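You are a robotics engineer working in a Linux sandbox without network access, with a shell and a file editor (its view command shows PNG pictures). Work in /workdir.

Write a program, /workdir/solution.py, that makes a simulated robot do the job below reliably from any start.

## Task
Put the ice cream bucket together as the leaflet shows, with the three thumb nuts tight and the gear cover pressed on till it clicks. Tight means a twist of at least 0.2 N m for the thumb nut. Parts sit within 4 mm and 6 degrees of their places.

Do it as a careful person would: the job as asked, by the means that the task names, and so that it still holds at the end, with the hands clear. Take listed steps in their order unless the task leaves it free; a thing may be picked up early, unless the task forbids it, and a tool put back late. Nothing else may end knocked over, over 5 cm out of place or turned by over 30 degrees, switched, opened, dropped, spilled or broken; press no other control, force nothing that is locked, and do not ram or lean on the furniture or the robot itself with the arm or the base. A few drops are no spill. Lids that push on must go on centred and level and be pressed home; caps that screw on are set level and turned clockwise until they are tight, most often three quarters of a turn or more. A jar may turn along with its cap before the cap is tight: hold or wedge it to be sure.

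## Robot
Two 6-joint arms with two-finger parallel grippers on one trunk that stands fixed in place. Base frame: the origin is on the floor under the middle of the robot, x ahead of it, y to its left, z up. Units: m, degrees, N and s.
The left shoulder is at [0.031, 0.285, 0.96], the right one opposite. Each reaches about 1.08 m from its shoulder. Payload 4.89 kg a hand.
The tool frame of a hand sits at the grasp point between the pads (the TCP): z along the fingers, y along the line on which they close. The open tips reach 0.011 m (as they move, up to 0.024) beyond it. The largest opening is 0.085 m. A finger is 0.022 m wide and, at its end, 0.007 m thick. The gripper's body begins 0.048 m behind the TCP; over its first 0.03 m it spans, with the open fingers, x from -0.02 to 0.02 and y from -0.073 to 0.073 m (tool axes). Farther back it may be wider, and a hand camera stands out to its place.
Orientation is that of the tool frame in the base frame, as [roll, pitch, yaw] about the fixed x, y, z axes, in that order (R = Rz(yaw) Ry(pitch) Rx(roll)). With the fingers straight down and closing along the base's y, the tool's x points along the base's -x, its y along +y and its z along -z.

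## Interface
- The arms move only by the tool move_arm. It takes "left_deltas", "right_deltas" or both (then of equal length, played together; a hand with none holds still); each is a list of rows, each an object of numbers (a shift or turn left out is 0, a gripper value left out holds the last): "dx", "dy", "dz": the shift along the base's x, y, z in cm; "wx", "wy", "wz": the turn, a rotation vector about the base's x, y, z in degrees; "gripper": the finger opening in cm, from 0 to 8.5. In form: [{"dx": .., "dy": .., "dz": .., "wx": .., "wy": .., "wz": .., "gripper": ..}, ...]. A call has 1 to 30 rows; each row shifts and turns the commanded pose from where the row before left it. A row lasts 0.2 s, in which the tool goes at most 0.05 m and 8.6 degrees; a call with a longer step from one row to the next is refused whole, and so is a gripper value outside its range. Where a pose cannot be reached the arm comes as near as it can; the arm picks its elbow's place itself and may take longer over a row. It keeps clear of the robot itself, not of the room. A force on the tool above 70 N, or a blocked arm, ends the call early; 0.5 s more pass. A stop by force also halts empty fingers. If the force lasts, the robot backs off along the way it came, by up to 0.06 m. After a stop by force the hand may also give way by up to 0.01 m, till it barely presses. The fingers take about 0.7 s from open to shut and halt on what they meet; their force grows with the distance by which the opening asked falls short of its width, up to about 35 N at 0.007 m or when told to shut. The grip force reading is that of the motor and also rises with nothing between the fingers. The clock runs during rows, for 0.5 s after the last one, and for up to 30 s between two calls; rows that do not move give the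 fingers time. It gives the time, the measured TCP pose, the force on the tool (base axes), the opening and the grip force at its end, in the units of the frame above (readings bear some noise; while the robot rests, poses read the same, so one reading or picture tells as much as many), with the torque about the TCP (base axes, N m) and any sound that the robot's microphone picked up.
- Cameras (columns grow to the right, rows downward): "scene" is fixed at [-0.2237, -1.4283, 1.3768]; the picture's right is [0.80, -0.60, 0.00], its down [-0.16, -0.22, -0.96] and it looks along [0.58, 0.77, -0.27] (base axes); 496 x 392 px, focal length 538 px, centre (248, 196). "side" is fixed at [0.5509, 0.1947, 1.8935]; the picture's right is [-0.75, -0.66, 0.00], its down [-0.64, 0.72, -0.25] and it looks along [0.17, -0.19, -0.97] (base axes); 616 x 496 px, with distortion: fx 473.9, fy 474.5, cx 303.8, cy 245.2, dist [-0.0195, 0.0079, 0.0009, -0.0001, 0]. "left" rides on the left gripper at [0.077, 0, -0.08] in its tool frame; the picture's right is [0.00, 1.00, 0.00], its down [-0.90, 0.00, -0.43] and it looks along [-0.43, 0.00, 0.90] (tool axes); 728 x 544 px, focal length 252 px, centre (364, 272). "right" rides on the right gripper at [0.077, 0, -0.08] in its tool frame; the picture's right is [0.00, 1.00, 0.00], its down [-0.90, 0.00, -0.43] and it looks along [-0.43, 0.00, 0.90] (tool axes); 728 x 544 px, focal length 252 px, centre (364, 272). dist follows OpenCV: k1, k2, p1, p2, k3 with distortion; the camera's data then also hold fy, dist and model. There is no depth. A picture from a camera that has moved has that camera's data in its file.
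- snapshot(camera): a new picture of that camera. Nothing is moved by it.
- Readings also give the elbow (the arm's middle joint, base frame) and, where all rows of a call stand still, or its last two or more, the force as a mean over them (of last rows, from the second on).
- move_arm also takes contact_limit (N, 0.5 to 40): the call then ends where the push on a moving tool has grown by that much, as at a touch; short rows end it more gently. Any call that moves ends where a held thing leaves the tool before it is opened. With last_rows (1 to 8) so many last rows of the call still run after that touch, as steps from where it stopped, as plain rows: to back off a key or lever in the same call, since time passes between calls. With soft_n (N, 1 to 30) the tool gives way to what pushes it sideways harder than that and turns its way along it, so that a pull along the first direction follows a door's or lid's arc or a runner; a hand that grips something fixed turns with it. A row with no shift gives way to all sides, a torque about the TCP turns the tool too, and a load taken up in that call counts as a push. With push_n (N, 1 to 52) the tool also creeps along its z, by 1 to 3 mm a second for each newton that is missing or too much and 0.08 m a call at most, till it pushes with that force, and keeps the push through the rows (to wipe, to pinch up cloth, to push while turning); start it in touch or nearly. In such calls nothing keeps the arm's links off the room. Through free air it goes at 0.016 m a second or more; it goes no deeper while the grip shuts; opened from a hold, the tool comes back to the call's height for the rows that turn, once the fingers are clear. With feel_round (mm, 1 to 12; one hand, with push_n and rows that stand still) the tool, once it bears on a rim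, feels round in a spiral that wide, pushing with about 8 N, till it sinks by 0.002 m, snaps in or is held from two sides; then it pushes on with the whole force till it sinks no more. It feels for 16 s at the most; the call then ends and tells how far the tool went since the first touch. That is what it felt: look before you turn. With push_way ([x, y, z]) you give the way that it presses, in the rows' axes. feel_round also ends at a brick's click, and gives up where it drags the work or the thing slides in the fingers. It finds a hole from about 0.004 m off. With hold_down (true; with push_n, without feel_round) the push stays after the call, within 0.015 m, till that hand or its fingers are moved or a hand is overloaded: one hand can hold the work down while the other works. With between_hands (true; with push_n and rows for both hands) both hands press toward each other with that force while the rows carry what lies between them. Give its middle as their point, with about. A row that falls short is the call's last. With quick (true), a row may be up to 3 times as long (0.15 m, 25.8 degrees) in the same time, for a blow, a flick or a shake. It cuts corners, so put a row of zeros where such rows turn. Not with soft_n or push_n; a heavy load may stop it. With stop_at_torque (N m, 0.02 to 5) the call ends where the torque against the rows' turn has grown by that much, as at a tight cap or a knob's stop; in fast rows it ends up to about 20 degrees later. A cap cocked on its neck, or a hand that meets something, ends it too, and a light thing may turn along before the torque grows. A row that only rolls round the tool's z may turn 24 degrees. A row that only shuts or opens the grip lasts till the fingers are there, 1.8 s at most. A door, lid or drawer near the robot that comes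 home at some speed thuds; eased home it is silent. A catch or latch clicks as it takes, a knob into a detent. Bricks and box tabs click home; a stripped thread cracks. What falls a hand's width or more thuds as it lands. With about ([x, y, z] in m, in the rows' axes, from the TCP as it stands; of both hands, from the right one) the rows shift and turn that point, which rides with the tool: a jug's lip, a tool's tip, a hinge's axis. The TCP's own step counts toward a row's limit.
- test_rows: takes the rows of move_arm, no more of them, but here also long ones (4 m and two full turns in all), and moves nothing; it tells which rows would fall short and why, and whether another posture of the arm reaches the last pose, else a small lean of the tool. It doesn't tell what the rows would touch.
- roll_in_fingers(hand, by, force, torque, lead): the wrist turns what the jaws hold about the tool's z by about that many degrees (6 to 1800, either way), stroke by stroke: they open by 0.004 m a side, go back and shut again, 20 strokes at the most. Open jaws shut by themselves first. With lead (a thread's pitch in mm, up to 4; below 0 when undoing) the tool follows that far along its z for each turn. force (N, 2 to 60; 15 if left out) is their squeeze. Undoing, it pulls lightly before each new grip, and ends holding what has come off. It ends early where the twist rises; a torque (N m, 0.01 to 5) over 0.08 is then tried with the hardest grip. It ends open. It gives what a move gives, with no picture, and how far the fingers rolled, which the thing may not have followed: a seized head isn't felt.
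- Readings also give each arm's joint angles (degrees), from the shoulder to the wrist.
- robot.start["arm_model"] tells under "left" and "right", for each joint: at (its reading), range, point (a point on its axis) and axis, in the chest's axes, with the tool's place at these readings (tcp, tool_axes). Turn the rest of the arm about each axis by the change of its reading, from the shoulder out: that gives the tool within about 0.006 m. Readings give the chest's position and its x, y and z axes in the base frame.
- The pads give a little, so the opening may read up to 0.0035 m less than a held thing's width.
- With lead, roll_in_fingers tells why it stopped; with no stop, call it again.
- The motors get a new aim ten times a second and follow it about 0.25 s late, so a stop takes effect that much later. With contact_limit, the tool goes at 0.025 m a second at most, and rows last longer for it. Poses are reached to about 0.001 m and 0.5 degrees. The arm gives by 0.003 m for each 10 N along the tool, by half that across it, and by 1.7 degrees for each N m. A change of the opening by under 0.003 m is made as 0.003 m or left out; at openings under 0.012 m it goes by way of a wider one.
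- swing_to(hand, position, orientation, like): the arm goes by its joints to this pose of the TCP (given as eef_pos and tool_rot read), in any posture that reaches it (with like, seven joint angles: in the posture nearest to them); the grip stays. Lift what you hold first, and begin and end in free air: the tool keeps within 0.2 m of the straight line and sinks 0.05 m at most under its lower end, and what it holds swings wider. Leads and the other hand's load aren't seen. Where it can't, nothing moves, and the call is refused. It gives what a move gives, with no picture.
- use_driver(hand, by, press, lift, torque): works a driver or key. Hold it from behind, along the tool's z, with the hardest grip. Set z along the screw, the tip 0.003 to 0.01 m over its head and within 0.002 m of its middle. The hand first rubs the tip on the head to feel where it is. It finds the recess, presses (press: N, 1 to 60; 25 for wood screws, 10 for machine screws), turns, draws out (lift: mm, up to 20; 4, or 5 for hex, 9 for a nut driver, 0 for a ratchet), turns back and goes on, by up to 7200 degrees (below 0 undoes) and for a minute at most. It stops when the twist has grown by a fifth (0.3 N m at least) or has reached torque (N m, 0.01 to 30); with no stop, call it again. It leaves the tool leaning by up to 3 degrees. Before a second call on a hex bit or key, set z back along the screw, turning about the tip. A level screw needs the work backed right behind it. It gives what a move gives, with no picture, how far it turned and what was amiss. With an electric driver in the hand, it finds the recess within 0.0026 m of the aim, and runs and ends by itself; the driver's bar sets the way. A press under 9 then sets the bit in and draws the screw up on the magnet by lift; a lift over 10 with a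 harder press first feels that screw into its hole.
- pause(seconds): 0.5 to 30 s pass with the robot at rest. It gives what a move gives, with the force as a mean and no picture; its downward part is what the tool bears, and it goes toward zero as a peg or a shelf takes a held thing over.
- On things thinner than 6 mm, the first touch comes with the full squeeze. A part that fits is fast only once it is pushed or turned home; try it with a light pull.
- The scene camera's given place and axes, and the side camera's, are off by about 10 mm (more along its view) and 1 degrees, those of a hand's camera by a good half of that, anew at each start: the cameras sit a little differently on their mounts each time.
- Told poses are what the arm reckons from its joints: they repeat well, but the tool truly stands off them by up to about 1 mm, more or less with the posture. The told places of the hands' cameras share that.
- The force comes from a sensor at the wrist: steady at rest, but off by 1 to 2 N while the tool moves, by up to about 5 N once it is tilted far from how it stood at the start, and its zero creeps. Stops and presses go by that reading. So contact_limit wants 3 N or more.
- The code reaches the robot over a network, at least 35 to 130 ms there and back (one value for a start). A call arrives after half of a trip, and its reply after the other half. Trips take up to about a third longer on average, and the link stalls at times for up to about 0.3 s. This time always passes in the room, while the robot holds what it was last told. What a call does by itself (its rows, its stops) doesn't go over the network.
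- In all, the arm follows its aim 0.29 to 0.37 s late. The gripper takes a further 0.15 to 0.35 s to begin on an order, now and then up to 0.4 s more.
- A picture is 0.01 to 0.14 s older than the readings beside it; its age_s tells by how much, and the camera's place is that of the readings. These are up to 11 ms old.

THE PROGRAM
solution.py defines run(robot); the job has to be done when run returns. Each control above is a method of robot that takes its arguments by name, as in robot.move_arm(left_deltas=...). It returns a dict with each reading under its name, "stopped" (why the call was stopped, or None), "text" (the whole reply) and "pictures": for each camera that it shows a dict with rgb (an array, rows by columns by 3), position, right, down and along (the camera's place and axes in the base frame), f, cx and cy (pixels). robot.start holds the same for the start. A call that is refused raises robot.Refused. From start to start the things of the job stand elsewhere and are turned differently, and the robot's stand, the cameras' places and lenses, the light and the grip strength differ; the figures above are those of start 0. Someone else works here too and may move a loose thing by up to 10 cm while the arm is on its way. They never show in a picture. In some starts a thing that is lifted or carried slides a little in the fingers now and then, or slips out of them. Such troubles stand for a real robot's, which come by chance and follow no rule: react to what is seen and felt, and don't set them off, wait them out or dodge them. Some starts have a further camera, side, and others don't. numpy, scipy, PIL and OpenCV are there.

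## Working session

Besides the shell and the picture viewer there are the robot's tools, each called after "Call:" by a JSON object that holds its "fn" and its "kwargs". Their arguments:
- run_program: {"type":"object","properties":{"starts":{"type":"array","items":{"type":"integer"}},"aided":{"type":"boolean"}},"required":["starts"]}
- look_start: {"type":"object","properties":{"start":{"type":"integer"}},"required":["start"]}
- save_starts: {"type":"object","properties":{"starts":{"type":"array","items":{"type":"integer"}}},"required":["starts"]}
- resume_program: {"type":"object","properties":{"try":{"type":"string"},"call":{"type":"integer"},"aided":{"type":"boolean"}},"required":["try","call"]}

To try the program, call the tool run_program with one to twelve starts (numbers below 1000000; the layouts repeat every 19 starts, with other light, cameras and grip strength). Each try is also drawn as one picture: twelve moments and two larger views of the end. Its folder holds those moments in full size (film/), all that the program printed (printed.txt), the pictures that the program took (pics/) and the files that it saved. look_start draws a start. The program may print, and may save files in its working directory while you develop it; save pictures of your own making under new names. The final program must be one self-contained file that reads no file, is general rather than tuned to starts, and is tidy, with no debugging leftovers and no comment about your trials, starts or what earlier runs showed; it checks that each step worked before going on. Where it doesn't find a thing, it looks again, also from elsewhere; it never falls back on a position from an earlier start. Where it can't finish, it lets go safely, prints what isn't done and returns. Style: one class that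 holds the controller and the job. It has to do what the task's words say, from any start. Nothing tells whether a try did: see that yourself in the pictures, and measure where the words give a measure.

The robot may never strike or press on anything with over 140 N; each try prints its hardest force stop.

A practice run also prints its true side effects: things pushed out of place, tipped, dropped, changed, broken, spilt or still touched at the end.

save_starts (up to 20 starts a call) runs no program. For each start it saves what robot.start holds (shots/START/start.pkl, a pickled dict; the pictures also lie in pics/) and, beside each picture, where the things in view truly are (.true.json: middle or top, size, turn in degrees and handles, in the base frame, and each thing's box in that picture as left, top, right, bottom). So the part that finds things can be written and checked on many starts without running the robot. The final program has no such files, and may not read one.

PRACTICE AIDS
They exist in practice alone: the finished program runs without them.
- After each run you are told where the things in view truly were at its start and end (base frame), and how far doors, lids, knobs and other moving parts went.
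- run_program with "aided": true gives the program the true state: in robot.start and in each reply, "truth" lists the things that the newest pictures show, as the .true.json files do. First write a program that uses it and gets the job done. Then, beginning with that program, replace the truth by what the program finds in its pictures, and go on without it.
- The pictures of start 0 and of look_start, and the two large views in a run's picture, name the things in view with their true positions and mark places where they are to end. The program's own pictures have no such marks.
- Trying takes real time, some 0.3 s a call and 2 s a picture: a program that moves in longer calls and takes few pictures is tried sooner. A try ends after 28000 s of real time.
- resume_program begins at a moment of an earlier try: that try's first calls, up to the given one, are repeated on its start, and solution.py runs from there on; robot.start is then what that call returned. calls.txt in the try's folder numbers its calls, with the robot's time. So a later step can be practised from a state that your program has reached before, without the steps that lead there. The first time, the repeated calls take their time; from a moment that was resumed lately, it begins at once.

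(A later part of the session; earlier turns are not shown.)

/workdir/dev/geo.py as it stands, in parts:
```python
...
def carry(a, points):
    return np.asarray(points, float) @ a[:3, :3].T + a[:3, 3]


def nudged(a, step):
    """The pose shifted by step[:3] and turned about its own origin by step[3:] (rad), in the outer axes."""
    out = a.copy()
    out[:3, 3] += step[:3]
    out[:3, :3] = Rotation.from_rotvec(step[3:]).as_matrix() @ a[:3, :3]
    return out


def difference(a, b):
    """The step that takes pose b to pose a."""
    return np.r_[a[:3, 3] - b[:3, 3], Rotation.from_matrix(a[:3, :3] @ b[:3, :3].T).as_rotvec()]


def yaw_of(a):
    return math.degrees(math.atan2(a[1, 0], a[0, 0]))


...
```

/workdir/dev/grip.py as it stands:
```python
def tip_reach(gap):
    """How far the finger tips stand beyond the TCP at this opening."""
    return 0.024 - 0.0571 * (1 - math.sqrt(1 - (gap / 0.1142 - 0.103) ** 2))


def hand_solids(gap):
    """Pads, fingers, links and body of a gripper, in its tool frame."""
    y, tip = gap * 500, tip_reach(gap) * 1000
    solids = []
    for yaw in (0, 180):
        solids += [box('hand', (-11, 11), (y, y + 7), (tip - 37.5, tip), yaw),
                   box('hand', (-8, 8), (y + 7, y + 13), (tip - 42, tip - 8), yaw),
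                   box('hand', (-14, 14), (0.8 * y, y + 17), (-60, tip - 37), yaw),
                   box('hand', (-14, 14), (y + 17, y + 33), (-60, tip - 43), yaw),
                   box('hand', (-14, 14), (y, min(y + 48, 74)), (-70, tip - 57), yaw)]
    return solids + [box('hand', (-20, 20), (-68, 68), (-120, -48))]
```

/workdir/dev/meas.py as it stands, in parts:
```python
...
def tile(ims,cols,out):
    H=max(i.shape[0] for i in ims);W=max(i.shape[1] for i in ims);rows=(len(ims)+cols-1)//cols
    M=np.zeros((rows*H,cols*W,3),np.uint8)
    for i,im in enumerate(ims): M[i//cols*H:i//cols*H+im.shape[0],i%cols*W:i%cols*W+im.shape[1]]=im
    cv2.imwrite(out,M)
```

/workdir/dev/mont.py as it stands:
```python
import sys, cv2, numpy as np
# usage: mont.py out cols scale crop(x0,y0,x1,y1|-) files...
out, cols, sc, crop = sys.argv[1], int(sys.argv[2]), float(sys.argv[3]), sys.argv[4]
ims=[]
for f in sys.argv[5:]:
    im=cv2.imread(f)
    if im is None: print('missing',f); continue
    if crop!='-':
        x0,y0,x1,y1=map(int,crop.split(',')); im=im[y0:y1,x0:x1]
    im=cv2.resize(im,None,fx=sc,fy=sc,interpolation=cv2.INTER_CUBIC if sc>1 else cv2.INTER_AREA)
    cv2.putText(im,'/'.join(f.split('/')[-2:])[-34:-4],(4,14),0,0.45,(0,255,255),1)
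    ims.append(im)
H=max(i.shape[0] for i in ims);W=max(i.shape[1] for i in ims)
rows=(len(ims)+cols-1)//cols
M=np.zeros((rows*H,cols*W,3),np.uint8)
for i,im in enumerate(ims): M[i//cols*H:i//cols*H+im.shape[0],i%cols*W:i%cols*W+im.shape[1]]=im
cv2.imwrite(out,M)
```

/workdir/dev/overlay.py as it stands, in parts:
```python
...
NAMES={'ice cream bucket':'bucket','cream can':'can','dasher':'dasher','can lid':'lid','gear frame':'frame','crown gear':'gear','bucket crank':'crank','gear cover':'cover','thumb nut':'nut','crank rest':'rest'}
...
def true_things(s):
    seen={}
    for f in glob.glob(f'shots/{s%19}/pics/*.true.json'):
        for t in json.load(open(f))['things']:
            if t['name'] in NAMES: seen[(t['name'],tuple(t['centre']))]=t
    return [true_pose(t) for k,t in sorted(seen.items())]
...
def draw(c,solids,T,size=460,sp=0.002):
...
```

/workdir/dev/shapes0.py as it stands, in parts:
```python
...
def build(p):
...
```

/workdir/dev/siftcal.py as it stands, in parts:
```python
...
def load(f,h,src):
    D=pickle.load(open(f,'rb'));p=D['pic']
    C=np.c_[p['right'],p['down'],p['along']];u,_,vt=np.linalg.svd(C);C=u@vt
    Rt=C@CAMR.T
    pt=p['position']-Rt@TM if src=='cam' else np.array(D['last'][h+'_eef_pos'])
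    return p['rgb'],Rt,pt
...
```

```bash
cd /workdir; cat > dev/ov2.py <<'E'
exec(open('dev/ba.py').read().split("if __name__")[0])
p,mounts,things,ds=pickle.load(open('dev/ba.pkl','rb'));S=build(p)
fs=[]
for s in (0,3,8):
    for f in sorted(glob.glob(f'runs/004_start{s}/*.pkl')): fs.append((f,s,'left' if f[-7]=='l' else 'right'))
for f in sorted(glob.glob('runs/003_start0/*.pkl')):
    if 'leaf' not in f: fs.append((f,0,'left' if any(k in f for k in('frame','gear','nut','bucket')) else 'right'))
def camof(i):
    f,s,h=fs[i];rgb,Rt,pt=load(f,h,'cam');T=np.eye(4);T[:3,:3]=Rt;T[:3,3]=pt
    C=nudged(T,ds[i])@mounts[s,h];return (rgb,C[:3,:3],C[:3,3]),s
if __name__=='__main__' and sys.argv[0].endswith('ov2.py'):
    ims=[]
    for a in sys.argv[2:]:
        nm,key=a.split(':')
        i=[k for k,f in enumerate(fs) if key in f[0]][0];c,s=camof(i)
        T=min([T for n,T in things[s] if n==nm],key=lambda T:np.linalg.norm(T[:3,3]-c[2]))
        ims.append(draw(c,S[nm],T,size=560))
    tile(ims,3,sys.argv[1])
E
ls runs/003_start0/*.pkl; python - <<'E'
import sys
exec(open('dev/ov2.py').read())
for s in (0,3,8):
    for (n,T),(n2,T2) in zip(things[s],true_things(s)):
        d=difference(T,T2);print(s,n,np.round(d[:3]*1e3,1),np.round(np.degrees(d[3:]),1))
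print(np.round(np.array(ds)[::4]*1e3,2))
E
```

```text
runs/003_start0/bucket0.pkl
runs/003_start0/bucket1.pkl
runs/003_start0/bucket2.pkl
runs/003_start0/can0.pkl
runs/003_start0/cover0.pkl
runs/003_start0/crank0.pkl
runs/003_start0/crank1.pkl
runs/003_start0/crank2.pkl
runs/003_start0/dasher0.pkl
runs/003_start0/dasher1.pkl
runs/003_start0/frame0.pkl
runs/003_start0/frame1.pkl
runs/003_start0/frame2.pkl
runs/003_start0/gear0.pkl
runs/003_start0/gear1.pkl
runs/003_start0/leafa.pkl
runs/003_start0/leafb.pkl
runs/003_start0/leafc.pkl
runs/003_start0/lid0.pkl
runs/003_start0/nut0.pkl
runs/003_start0/nut1.pkl
0 crank [ 0.2  0.4 -0.9] [-0.  -0.1  0.3]
0 lid [ 1.4  1.3 -0. ] [0. 0. 0.]
0 rest [1.3 0.2 0. ] [ 0.  -0.   0.2]
0 can [0.6 1.1 0. ] [ 0. -0.  0.]
0 gear [-0.6 -0.7  0. ] [0. 0. 0.]
0 dasher [0.6 0.6 0. ] [-0.   0.  -0.2]
0 cover [ 1.5  0.  -0. ] [-0. -0.  0.]
0 frame [-1.2 -1.8  0. ] [-0.   0.   0.2]
0 bucket [-0.4  0.3 -0. ] [-0.  -0.  -0.1]
0 nut [ 0.4 -1.3  0. ] [-0.  0.  0.]
0 nut [-0.2 -0.8 -0. ] [-0.  0.  0.]
0 nut [-1.4 -1.1 -0. ] [ 0. -0.  0.]
3 crank [-0.7  1.3  0.2] [ 0.3 -0.   0.3]
3 lid [-0.4  1.3 -0. ] [0. 0. 0.]
3 rest [0.5 1.2 0. ] [0.  0.  0.1]
3 can [-0.4  1.5 -0. ] [0. 0. 0.]
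3 gear [-0.6 -0.8  0. ] [ 0. -0.  0.]
3 dasher [-0.9  1.   0. ] [ 0.  -0.  -0.1]
3 cover [ 0.8  1.7 -0. ] [-0. -0.  0.]
3 frame [-0.9 -1.6  0. ] [-0.   0.   0.4]
3 bucket [-0.9  0.8  0. ] [0.  0.  0.3]
3 nut [-0.5 -0.9 -0. ] [-0.  0.  0.]
3 nut [-0.1 -1.1 -0. ] [-0. -0.  0.]
3 nut [-0.1 -0.6 -0. ] [-0. -0.  0.]
8 crank [-0.8  0.2  0.4] [-0.3  0.1 -0.3]
8 lid [-0.8  0.5 -0. ] [-0. -0. -0.]
8 rest [-0.2  0.  -0. ] [0.  0.  0.1]
8 can [-0.6  0.9 -0. ] [-0.  0.  0.]
8 gear [-1.1 -1.5  0. ] [0. 0. 0.]
8 dasher [-0.5  0.3  0. ] [-0.   0.  -0.1]
8 cover [-0.6  0.4 -0. ] [ 0. -0.  0.]
8 frame [-1.2 -1.7  0. ] [-0.   0.  -0.2]
8 bucket [-0.6  0.7  0. ] [-0.   0.  -0.4]
8 nut [-0.4 -1.3  0. ] [-0.  0.  0.]
8 nut [-1.1 -1.9 -0. ] [0. 0. 0.]
8 nut [-1.5 -1.5 -0. ] [ 0. -0.  0.]
[[ 0.09 -0.11 -0.01 -0.16 -0.13  0.04]
 [-0.02 -0.03 -0.06 -0.06  0.08  0.07]
 [ 0.24 -0.03 -0.07  0.08 -0.08  0.01]
 [ 0.12  0.01  0.04  0.01 -0.16  0.02]
 [-0.02 -0.03  0.01 -0.02 -0.01  0.06]
 [-0.43 -0.2  -0.04  0.24  0.53 -0.01]
 [ 0.02 -0.17 -0.01 -0.26 -0.02 -0.02]
 [-0.1   0.01  0.12 -0.03  0.07  0.12]
 [-0.01  0.19 -0.04  0.12  0.09 -0.09]
 [-0.04 -0.19  0.01 -0.28  0.06 -0.05]
 [-0.08 -0.11 -0.12 -0.09  0.16 -0.03]
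 [-0.09 -0.17  0.25 -0.3  -0.15  0.03]
 [ 0.05 -0.14 -0.02 -0.21 -0.08  0.  ]
 [ 0.08  0.04 -0.03  0.04 -0.09 -0.  ]
 [ 0.04  0.09 -0.1   0.24 -0.01 -0.02]
 [ 0.01 -0.07 -0.   -0.09 -0.02  0.06]
 [ 0.07  0.13  0.07  0.16 -0.1   0.09]
 [-0.1  -0.14 -0.09  0.02  0.08  0.2 ]
 [ 0.59  0.27 -0.35  0.12 -0.31  0.52]
 [ 0.07 -0.01  0.12  0.13 -0.01  0.08]
 [-0.21  0.1  -0.11 -0.03  0.16  0.01]
 [-0.26  0.12 -0.14  0.08  0.04 -0.08]
 [-0.3  -0.3   0.08  0.03  0.17 -0.09]]
```

```bash
cd /workdir; python - <<'E'
import sys
exec(open('dev/ov2.py').read())
for i,(f,s,h) in enumerate(fs):
    if i%3: continue
    D=pickle.load(open(f,'rb'));rgb,Rt,pt=load(f,h,'cam')
    print(s,h,np.round(pt,3),np.round((np.array(D['last'][h+'_eef_pos'])-pt)*1e3,1), np.round(ds[i][:3]*1e3,1))
E
python dev/ov2.py pics/o1.png bucket:bucket0 bucket:bucket1 bucket:bucket2 frame:frame0 frame:frame1 frame:frame2; python dev/ov2.py pics/o2.png dasher:dasher0 dasher:dasher1 crank:crank0 crank:crank1 gear:gear1 nut:nut1; sed -n 1,30p dev/siftcal.py
```

```text
0 left [0.698 0.249 1.121] [ 1.5  1.3 -0.5] [ 0.1 -0.1 -0. ]
0 left [0.659 0.299 0.98 ] [ 1.4  0.8 -0.6] [ 0.1  0.1 -0. ]
0 left [0.749 0.348 0.98 ] [ 1.2  0.8 -0.8] [ 0.1 -0.1 -0.1]
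0 left [0.719 0.12  1.02 ] [ 1.2  1.  -0.4] [0.5 0.2 0.1]
0 right [ 0.7   -0.35   1.119] [-0.4 -0.5  0.2] [0.1 0.  0. ]
0 right [ 0.66  -0.399  0.979] [-0.6 -0.3  0.6] [-0.  0. -0.]
0 right [ 0.751 -0.45   0.979] [-0.4 -0.4  0.4] [ 0.1 -0.1  0. ]
0 right [ 0.721 -0.22   1.019] [-1.  -0.   1.1] [-0.4 -0.3 -0.2]
3 left [0.699 0.248 1.12 ] [ 0.6  1.2 -0.5] [ 0.  -0.2 -0. ]
3 left [0.66  0.299 0.981] [ 0.5  0.8 -0.3] [-0.1 -0.1  0.2]
3 left [0.749 0.348 0.981] [-0.1  1.1 -1. ] [-0.1 -0.  -0. ]
3 left [0.72  0.118 1.021] [ 0.6  1.2 -0.8] [ 0.3  0.2 -0.2]
3 right [ 0.7   -0.349  1.119] [-0.2 -0.8  0. ] [-0.  -0.2  0. ]
3 right [ 0.661 -0.4    0.98 ] [-0.6 -0.6  0.3] [ 0.  -0.  -0.2]
3 right [ 0.75  -0.449  0.979] [-0.4 -0.7  0.6] [ 0.1 -0.   0.1]
3 right [ 0.721 -0.22   1.019] [-0.4 -0.4  0.6] [ 0.  -0.3  0.1]
8 left [0.7   0.249 1.121] [ 0.6  1.3 -0.4] [ 0.1 -0.1 -0. ]
8 left [0.659 0.299 0.981] [ 0.7  1.3 -0.9] [ 0.1 -0.  -0.2]
8 left [0.749 0.349 0.981] [ 0.8  1.4 -0.3] [-0.1  0.  -0.1]
8 left [0.719 0.118 1.019] [ 0.9  1.6 -0.3] [0.3 0.1 0.1]
8 right [ 0.7   -0.349  1.119] [-0.6 -0.8  0.7] [ 0.  -0.1 -0. ]
8 right [ 0.661 -0.399  0.979] [-0.3 -0.6  0.7] [-0.  -0.   0.1]
8 right [ 0.75  -0.449  0.979] [-0.2 -1.   0.3] [ 0.1 -0.   0. ]
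8 right [ 0.72  -0.219  1.019] [-0.2 -0.6  0.4] [-0.2 -0.4 -0.2]
0 left [0.823 0.018 1.04 ] [ 1.4  0.6 -0.6] [ 0.6  0.3 -0.4]
0 right [ 0.943 -0.258  0.935] [-0.6 -0.   0.5] [-0.2 -0.1 -0.2]
0 right [ 0.718 -0.405  0.89 ] [-0.8 -0.1  1.2] [ 0.1 -0.   0.3]
0 right [ 0.773 -0.257  0.932] [-0.3 -0.4  0.5] [-0.4 -0.2  0. ]
0 left [0.829 0.219 0.826] [ 1.2  1.  -0.4] [-0.3  0.1 -0.1]
0 right [ 1.013 -0.455  0.817] [-0.6 -0.5  0.7] [-0.1  0.3  0.2]
exec(open('dev/base.py').read())
import glob,sys
from scipy.optimize import least_squares
np.set_printoptions(precision=3,suppress=True,linewidth=200)
u,_,vt=np.linalg.svd(CAMR);CAMR=u@vt
TM=np.array([0.077,0,-0.0797])
def load(f,h,src):
    D=pickle.load(open(f,'rb'));p=D['pic']
    C=np.c_[p['right'],p['down'],p['along']];u,_,vt=np.linalg.svd(C);C=u@vt
    Rt=C@CAMR.T
    pt=p['position']-Rt@TM if src=='cam' else np.array(D['last'][h+'_eef_pos'])
    return p['rgb'],Rt,pt
def calib(run,h):
    fs=sorted(glob.glob(f'{run}/{h[0]}[0-9][0-9].pkl'))
    V=[load(f,h,'cam') for f in fs]
    st=np.array([v[0] for v in V]).astype(float).mean(3)
    grip=cv2.dilate(((st.max(0)<95)&(st.std(0)<14)).astype(np.uint8),np.ones((15,15)))
    sift=cv2.SIFT_create(contrastThreshold=0.012,enable_precise_upscale=True)
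    F=[]
    for v in V:
        k,d=sift.detectAndCompute(cv2.cvtColor(v[0],cv2.COLOR_RGB2GRAY),(1-grip)*255)
        d=np.sqrt(d/d.sum(1,keepdims=True))
        F.append((np.array([x.pt for x in k]),d,np.array([x.size for x in k])))
    M=[]
    for i in range(len(V)):
        for j in range(i):
            for a,b in cv2.BFMatcher().knnMatch(F[i][1],F[j][1],k=2):
                if a.distance<0.8*b.distance and F[i][2][a.queryIdx]<8 and F[j][2][a.trainIdx]<8: M.append((i,j,*F[i][0][a.queryIdx],*F[j][0][a.trainIdx]))
    M=np.array(M);I=M[:,0].astype(int);J=M[:,1].astype(int)
    out={}
```

View /workdir/pics/o1.png

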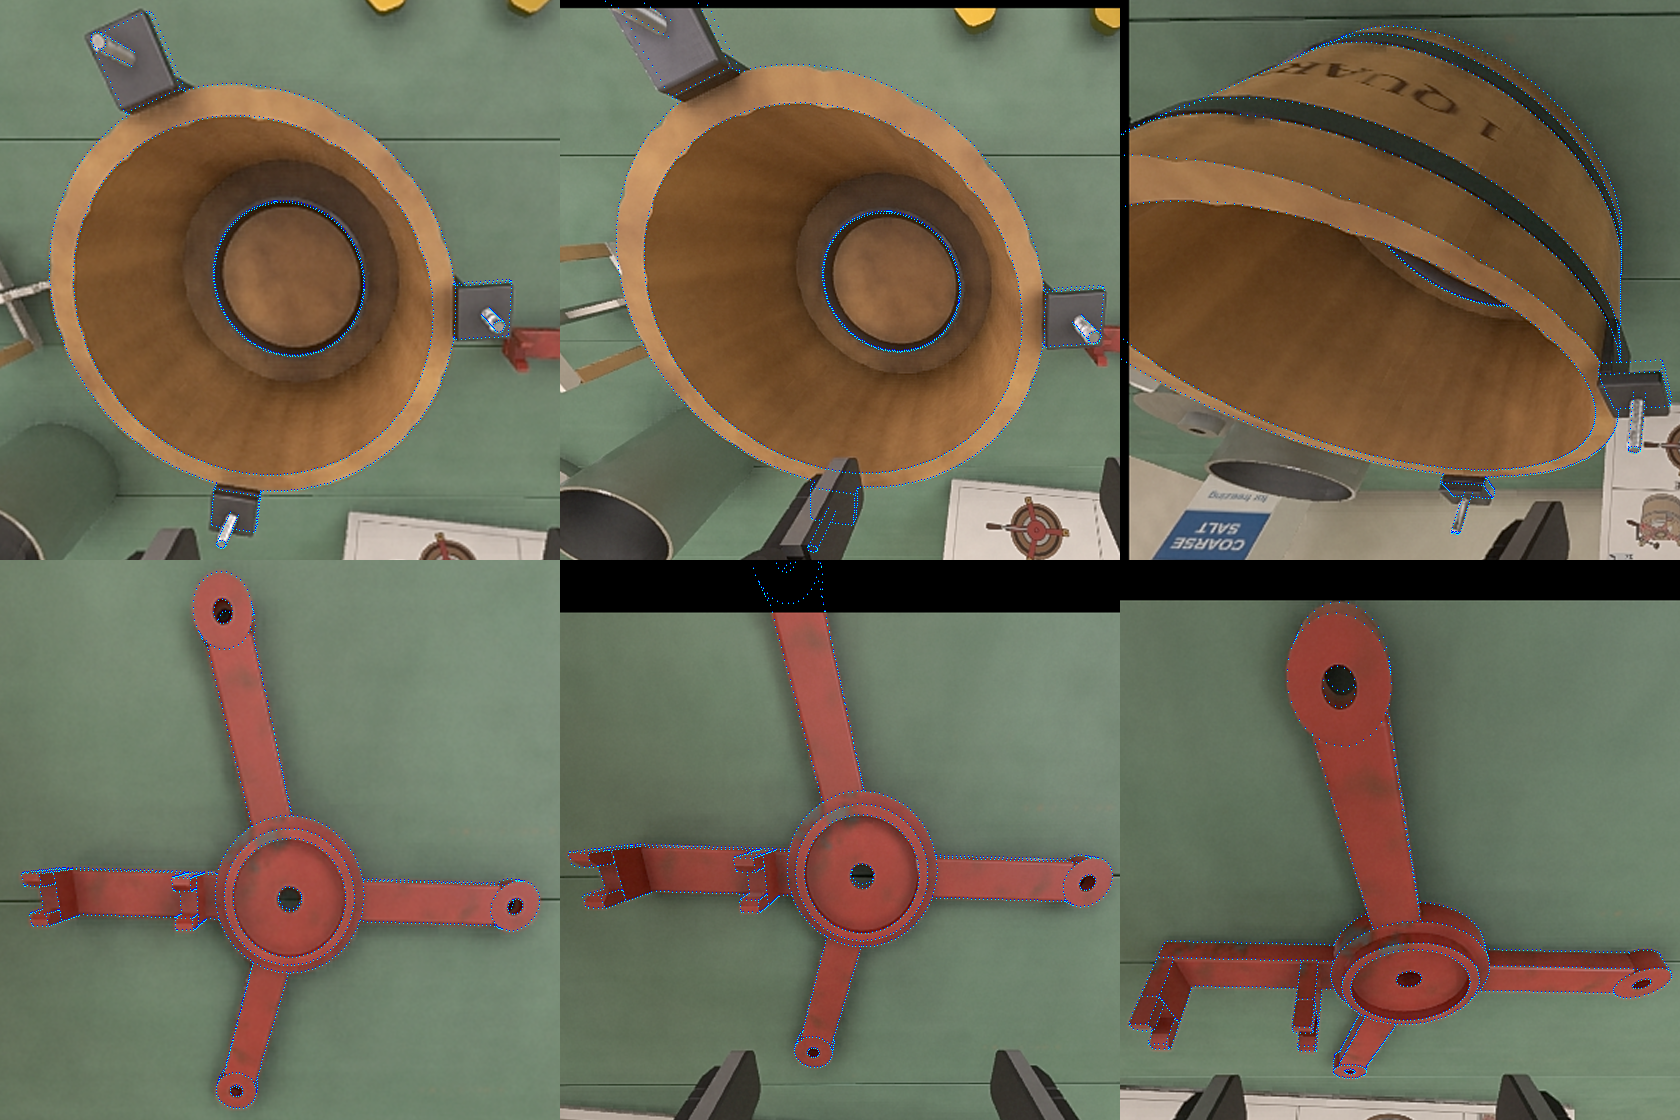

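View /workdir/pics/o2.png

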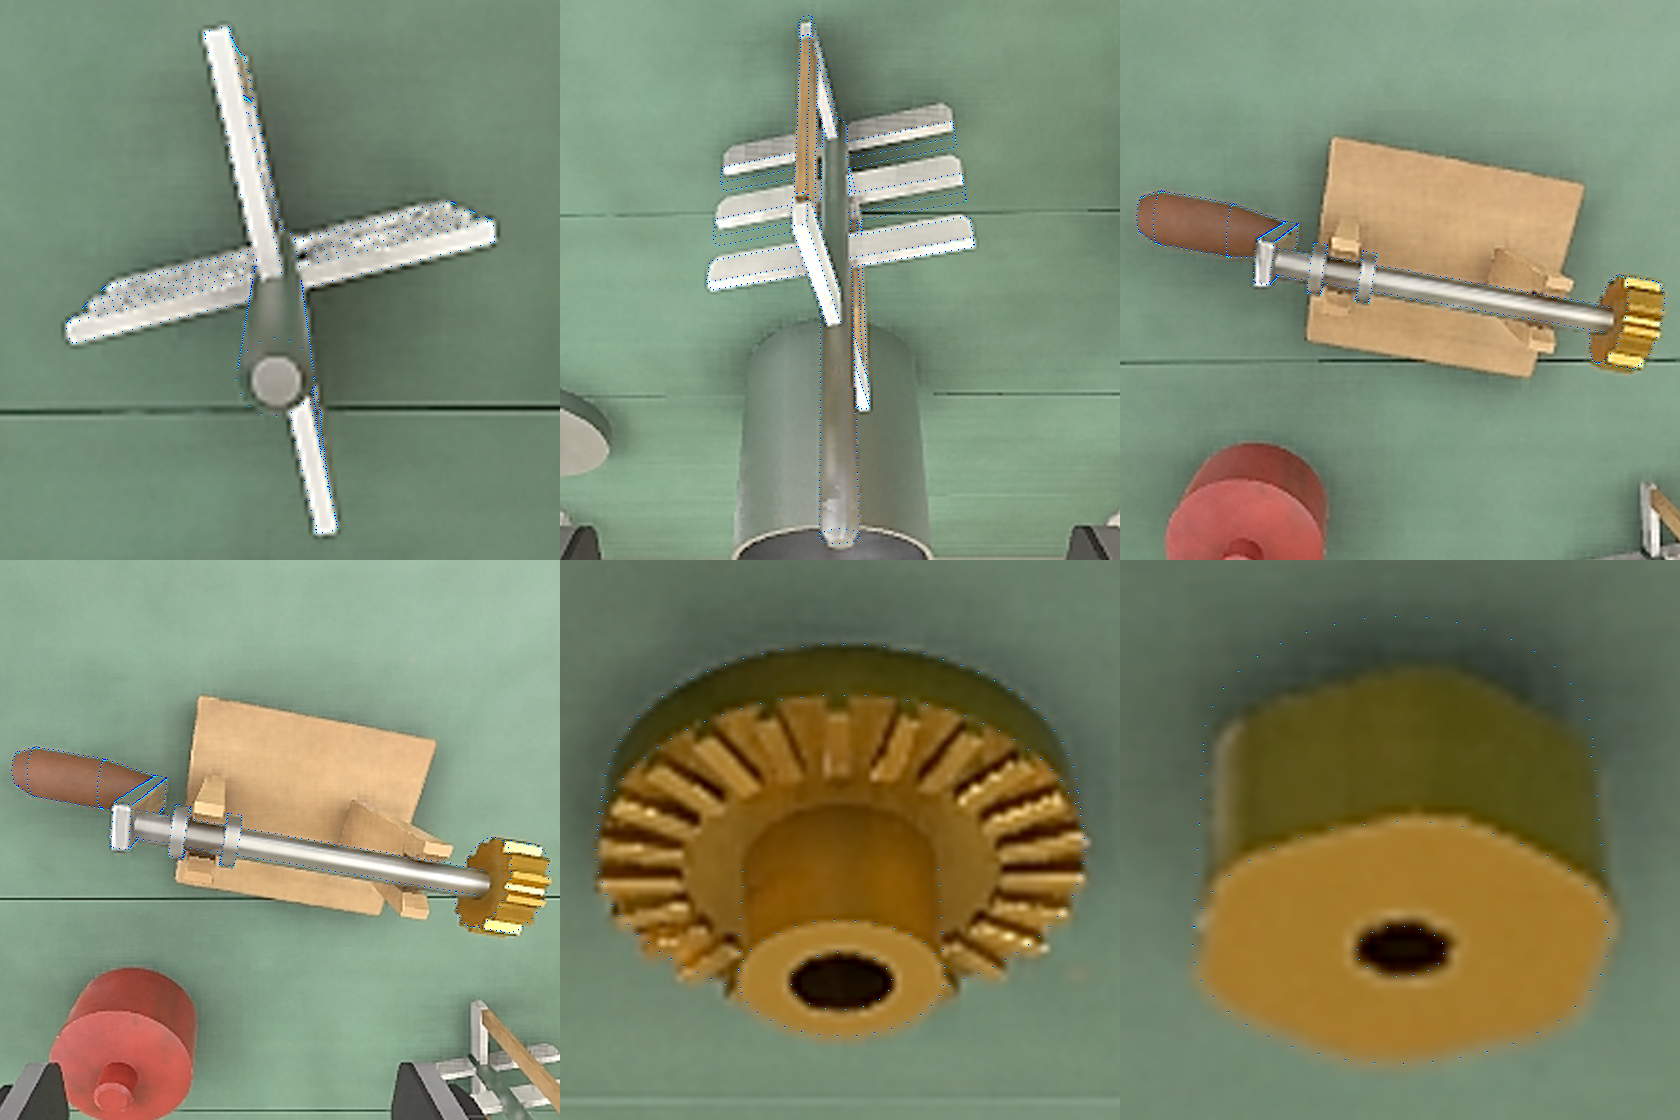

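```bash
cd /workdir; python - <<'E'
import sys
exec(open('dev/overlay.py').read())
for n,T in true_things(0): print(n,np.round(T[:3,3],3),round(yaw_of(T)))
for s in range(19):
    seen={}
    for f in glob.glob(f'shots/{s}/pics/*.true.json'):
        for t in json.load(open(f))['things']:
            if t['name'] not in NAMES: seen[t['name']]=t
    d={n:T for n,T in true_things(s)}
    print(s,[(k[:4],[round(x,2) for x in t['centre'][:2]],round(t['yaw'])) for k,t in sorted(seen.items())],*[(k,*np.round(d[k][:2,3],2).tolist()) for k in('bucket','can','lid','dasher','rest')])
print(seen)
E
cat dev/e4.py | head -50
```

```text
crank [ 0.681 -0.3    0.835] -100
lid [ 1.03  -0.455  0.74 ] -57
rest [ 0.668 -0.374  0.74 ] -100
can [ 0.972 -0.258  0.74 ] 86
gear [0.649 0.295 0.74 ] -29
dasher [ 0.814 -0.256  0.74 ] -167
cover [ 0.787 -0.459  0.74 ] -41
frame [0.855 0.24  0.74 ] -92
bucket [ 0.803 -0.04   0.74 ] -86
nut [0.633 0.027 0.74 ] 9
nut [0.634 0.111 0.74 ] 32
nut [0.641 0.426 0.74 ] 74
0 [] ('bucket', 0.8, -0.04) ('can', 0.97, -0.26) ('lid', 1.03, -0.46) ('dasher', 0.81, -0.26) ('rest', 0.67, -0.37)
1 [] ('bucket', 0.79, -0.06) ('can', 1.06, -0.2) ('lid', 0.87, -0.46) ('dasher', 0.84, -0.3) ('rest', 0.63, -0.4)
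2 [] ('bucket', 0.72, -0.12) ('can', 0.95, -0.28) ('lid', 0.99, -0.47) ('dasher', 0.78, -0.32) ('rest', 0.64, -0.39)
3 [] ('bucket', 0.78, -0.1) ('can', 1.06, -0.25) ('lid', 0.92, -0.47) ('dasher', 1.03, -0.1) ('rest', 0.7, -0.41)
4 [] ('bucket', 0.85, 0.03) ('can', 1.13, -0.31) ('lid', 0.84, -0.48) ('dasher', 0.91, -0.19) ('rest', 0.72, -0.25)
def run(robot):
    b = Bot(robot); h = 'right'
    b.go(h, [0.7,-0.3,1.0], DOWN)
    for i in range(3):
        b.call(h, [{}]); print(b.pos(h), b.last[h+'_tool_rot'])
    for i in range(6):
        b.call(h, [dict(dx=0.03)]); print(b.pos(h), b.last[h+'_tool_rot'])
    for i in range(4): b.go(h, [0.7,-0.3,1.0], DOWN)
    c = np.array([0.803,-0.040,0]); g = c + rz(-86) @ [0.094,0,0]
    R = tilted(4, 0)
    b.go(h, g + [0,0,0.94], R, grip=0.035); b.snap(h, 'b0')
    b.go(h, g + [0,0,0.868], R, step=0.02, contact_limit=8)
    b.grip(h, 0); b.snap(h, 'b1')
    b.go(h, g + [0,0,0.878], R, step=0.005); print(robot.pause(seconds=0.5)['text']); truth(b, ['ice cream bucket'])
    b.go(h, g + [0,0,0.898], R, step=0.005); truth(b, ['ice cream bucket'])
    b.go(h, g + [0,0,0.870], R, step=0.005); truth(b, ['ice cream bucket'])
    c2 = c + [-0.055,-0.03,0]
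    b.go(h, c2 + rz(-86-40) @ [0.094,0,0] + [0,0,0.870], tilted(4-40,0), step=0.01, turn=4); truth(b, ['ice cream bucket'])
    b.grip(h, 0.035); truth(b, ['ice cream bucket'])
    b.go(h, b.pos(h) + [0,0,0.1])
    c = np.array([0.972,-0.258,0]); g = c + [0,-0.0472,0]
    R = tilted(0, 20)
    b.go(h, g + [-0.02,0,0.97], R); b.snap(h, 'c0')
    b.go(h, g + [0,0,0.88], R)
    b.go(h, g + [0,0,0.843], R, step=0.02, contact_limit=8)
    b.grip(h, 0); b.snap(h, 'c1'); truth(b, ['cream can'])
    b.go(h, g + [0,0,0.90], R, step=0.02); truth(b, ['cream can']); b.snap(h, 'c2')
    b.go(h, g + [0,0,0.84], R, step=0.02, contact_limit=5); truth(b, ['cream can'])
    b.grip(h, 0.03); b.go(h, b.pos(h) + [-0.03,0,0.1])Traceback (most recent call last):
  File "<stdin>", line 10, in <module>
KeyError: 'rest'
```

```bash
cd /workdir; python - <<'E'
import sys
exec(open('dev/overlay.py').read())
for s in range(19):
    d={n:T for n,T in true_things(s)}
    print(s,*[k+'(%.2f,%.2f)'%tuple(d[k][:2,3]) for k in('bucket','can','lid','dasher','cover','frame') if k in d], 'crank(%.2f,%.2f,%d)'%(*carry(d['crank'],[.1,0,0])[:2],yaw_of(d['crank'])))
print(json.load(open('shots/0/pics/000_side.true.json')).keys())
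E
python dev/mont.py pics/m.png 3 1.0 - shots/4/pics/000_side.png shots/14/pics/000_side.png shots/7/pics/000_side.png shots/9/pics/000_side.png shots/3/pics/000_side.png shots/17/pics/000_side.png
```

```text
0 bucket(0.80,-0.04) can(0.97,-0.26) lid(1.03,-0.46) dasher(0.81,-0.26) cover(0.79,-0.46) frame(0.85,0.24) crank(0.66,-0.40,-100)
1 bucket(0.79,-0.06) can(1.06,-0.20) lid(0.87,-0.47) dasher(0.84,-0.30) cover(0.60,-0.18) frame(0.86,0.21) crank(0.63,-0.42,-96)
2 bucket(0.72,-0.12) can(0.95,-0.28) lid(0.99,-0.47) dasher(0.78,-0.32) cover(0.75,-0.49) frame(0.84,0.21) crank(0.64,-0.41,-91)
3 bucket(0.78,-0.10) can(1.06,-0.25) lid(0.92,-0.47) dasher(1.03,-0.10) cover(0.75,-0.58) frame(0.91,0.25) crank(0.79,-0.36,-88)
4 bucket(0.85,0.03) can(1.13,-0.31) lid(0.84,-0.48) dasher(0.91,-0.19) cover(0.93,-0.29) frame(0.82,0.31) crank(0.71,-0.27,-111)
5 bucket(0.78,-0.10) can(1.09,-0.22) lid(0.94,-0.48) dasher(0.81,-0.32) cover(0.74,-0.59) frame(0.87,0.26) crank(0.70,-0.44,-86)
6 bucket(0.85,-0.14) can(0.96,-0.35) lid(0.98,-0.55) dasher(0.72,-0.32) cover(0.79,-0.56) frame(0.90,0.15) crank(0.68,-0.49,-89)
7 bucket(0.83,-0.05) can(0.88,-0.34) lid(1.11,-0.41) dasher(0.74,-0.34) cover(0.79,-0.48) frame(0.84,0.25) crank(0.96,-0.22,2)
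8 bucket(0.86,-0.06) can(1.10,-0.24) lid(0.83,-0.52) dasher(0.93,-0.28) cover(0.80,-0.37) frame(0.84,0.24) crank(0.66,-0.22,75)
9 bucket(0.85,-0.03) can(1.02,-0.30) lid(0.99,-0.46) dasher(0.77,-0.29) cover(0.80,-0.45) frame(0.81,0.27) crank(0.66,-0.16,92)
10 bucket(0.84,-0.01) can(0.94,-0.30) lid(0.79,-0.27) dasher(0.64,-0.23) cover(0.90,-0.48) frame(0.83,0.26) crank(0.65,-0.10,75)
11 bucket(0.81,-0.00) can(0.86,-0.26) lid(1.03,-0.26) dasher(0.65,-0.25) cover(0.76,-0.39) frame(0.84,0.29) crank(0.63,-0.42,-87)
12 bucket(0.72,0.06) can(0.97,-0.26) lid(1.00,-0.46) dasher(0.72,-0.15) cover(0.99,-0.07) frame(0.85,0.44) crank(0.72,-0.34,-100)
13 bucket(0.73,0.01) can(0.95,-0.03) lid(1.05,-0.26) dasher(0.69,-0.18) cover(0.83,-0.31) frame(0.81,0.30) crank(0.64,-0.35,-105)
14 bucket(0.76,-0.03) can(0.97,-0.16) lid(0.97,-0.37) dasher(0.80,-0.23) cover(0.78,-0.39) frame(0.83,0.29) crank(0.64,-0.40,-117)
15 bucket(0.88,0.02) can(0.95,-0.19) lid(0.97,-0.34) dasher(0.81,-0.25) cover(0.83,-0.39) frame(0.89,0.35) crank(0.70,-0.23,-84)
16 bucket(0.84,-0.08) can(1.00,-0.28) lid(0.83,-0.56) dasher(0.78,-0.28) cover(0.82,-0.43) frame(0.88,0.21) crank(0.66,-0.26,99)
17 bucket(0.80,-0.03) can(1.01,-0.24) lid(0.96,-0.41) dasher(0.81,-0.30) cover(0.78,-0.42) frame(0.84,0.29) crank(0.65,-0.39,-72)
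18 bucket(0.83,-0.10) can(1.02,-0.33) lid(0.96,-0.50) dasher(0.88,-0.33) cover(0.80,-0.49) frame(0.85,0.29) crank(0.65,-0.48,-113)
dict_keys(['time_s', 'things'])
```

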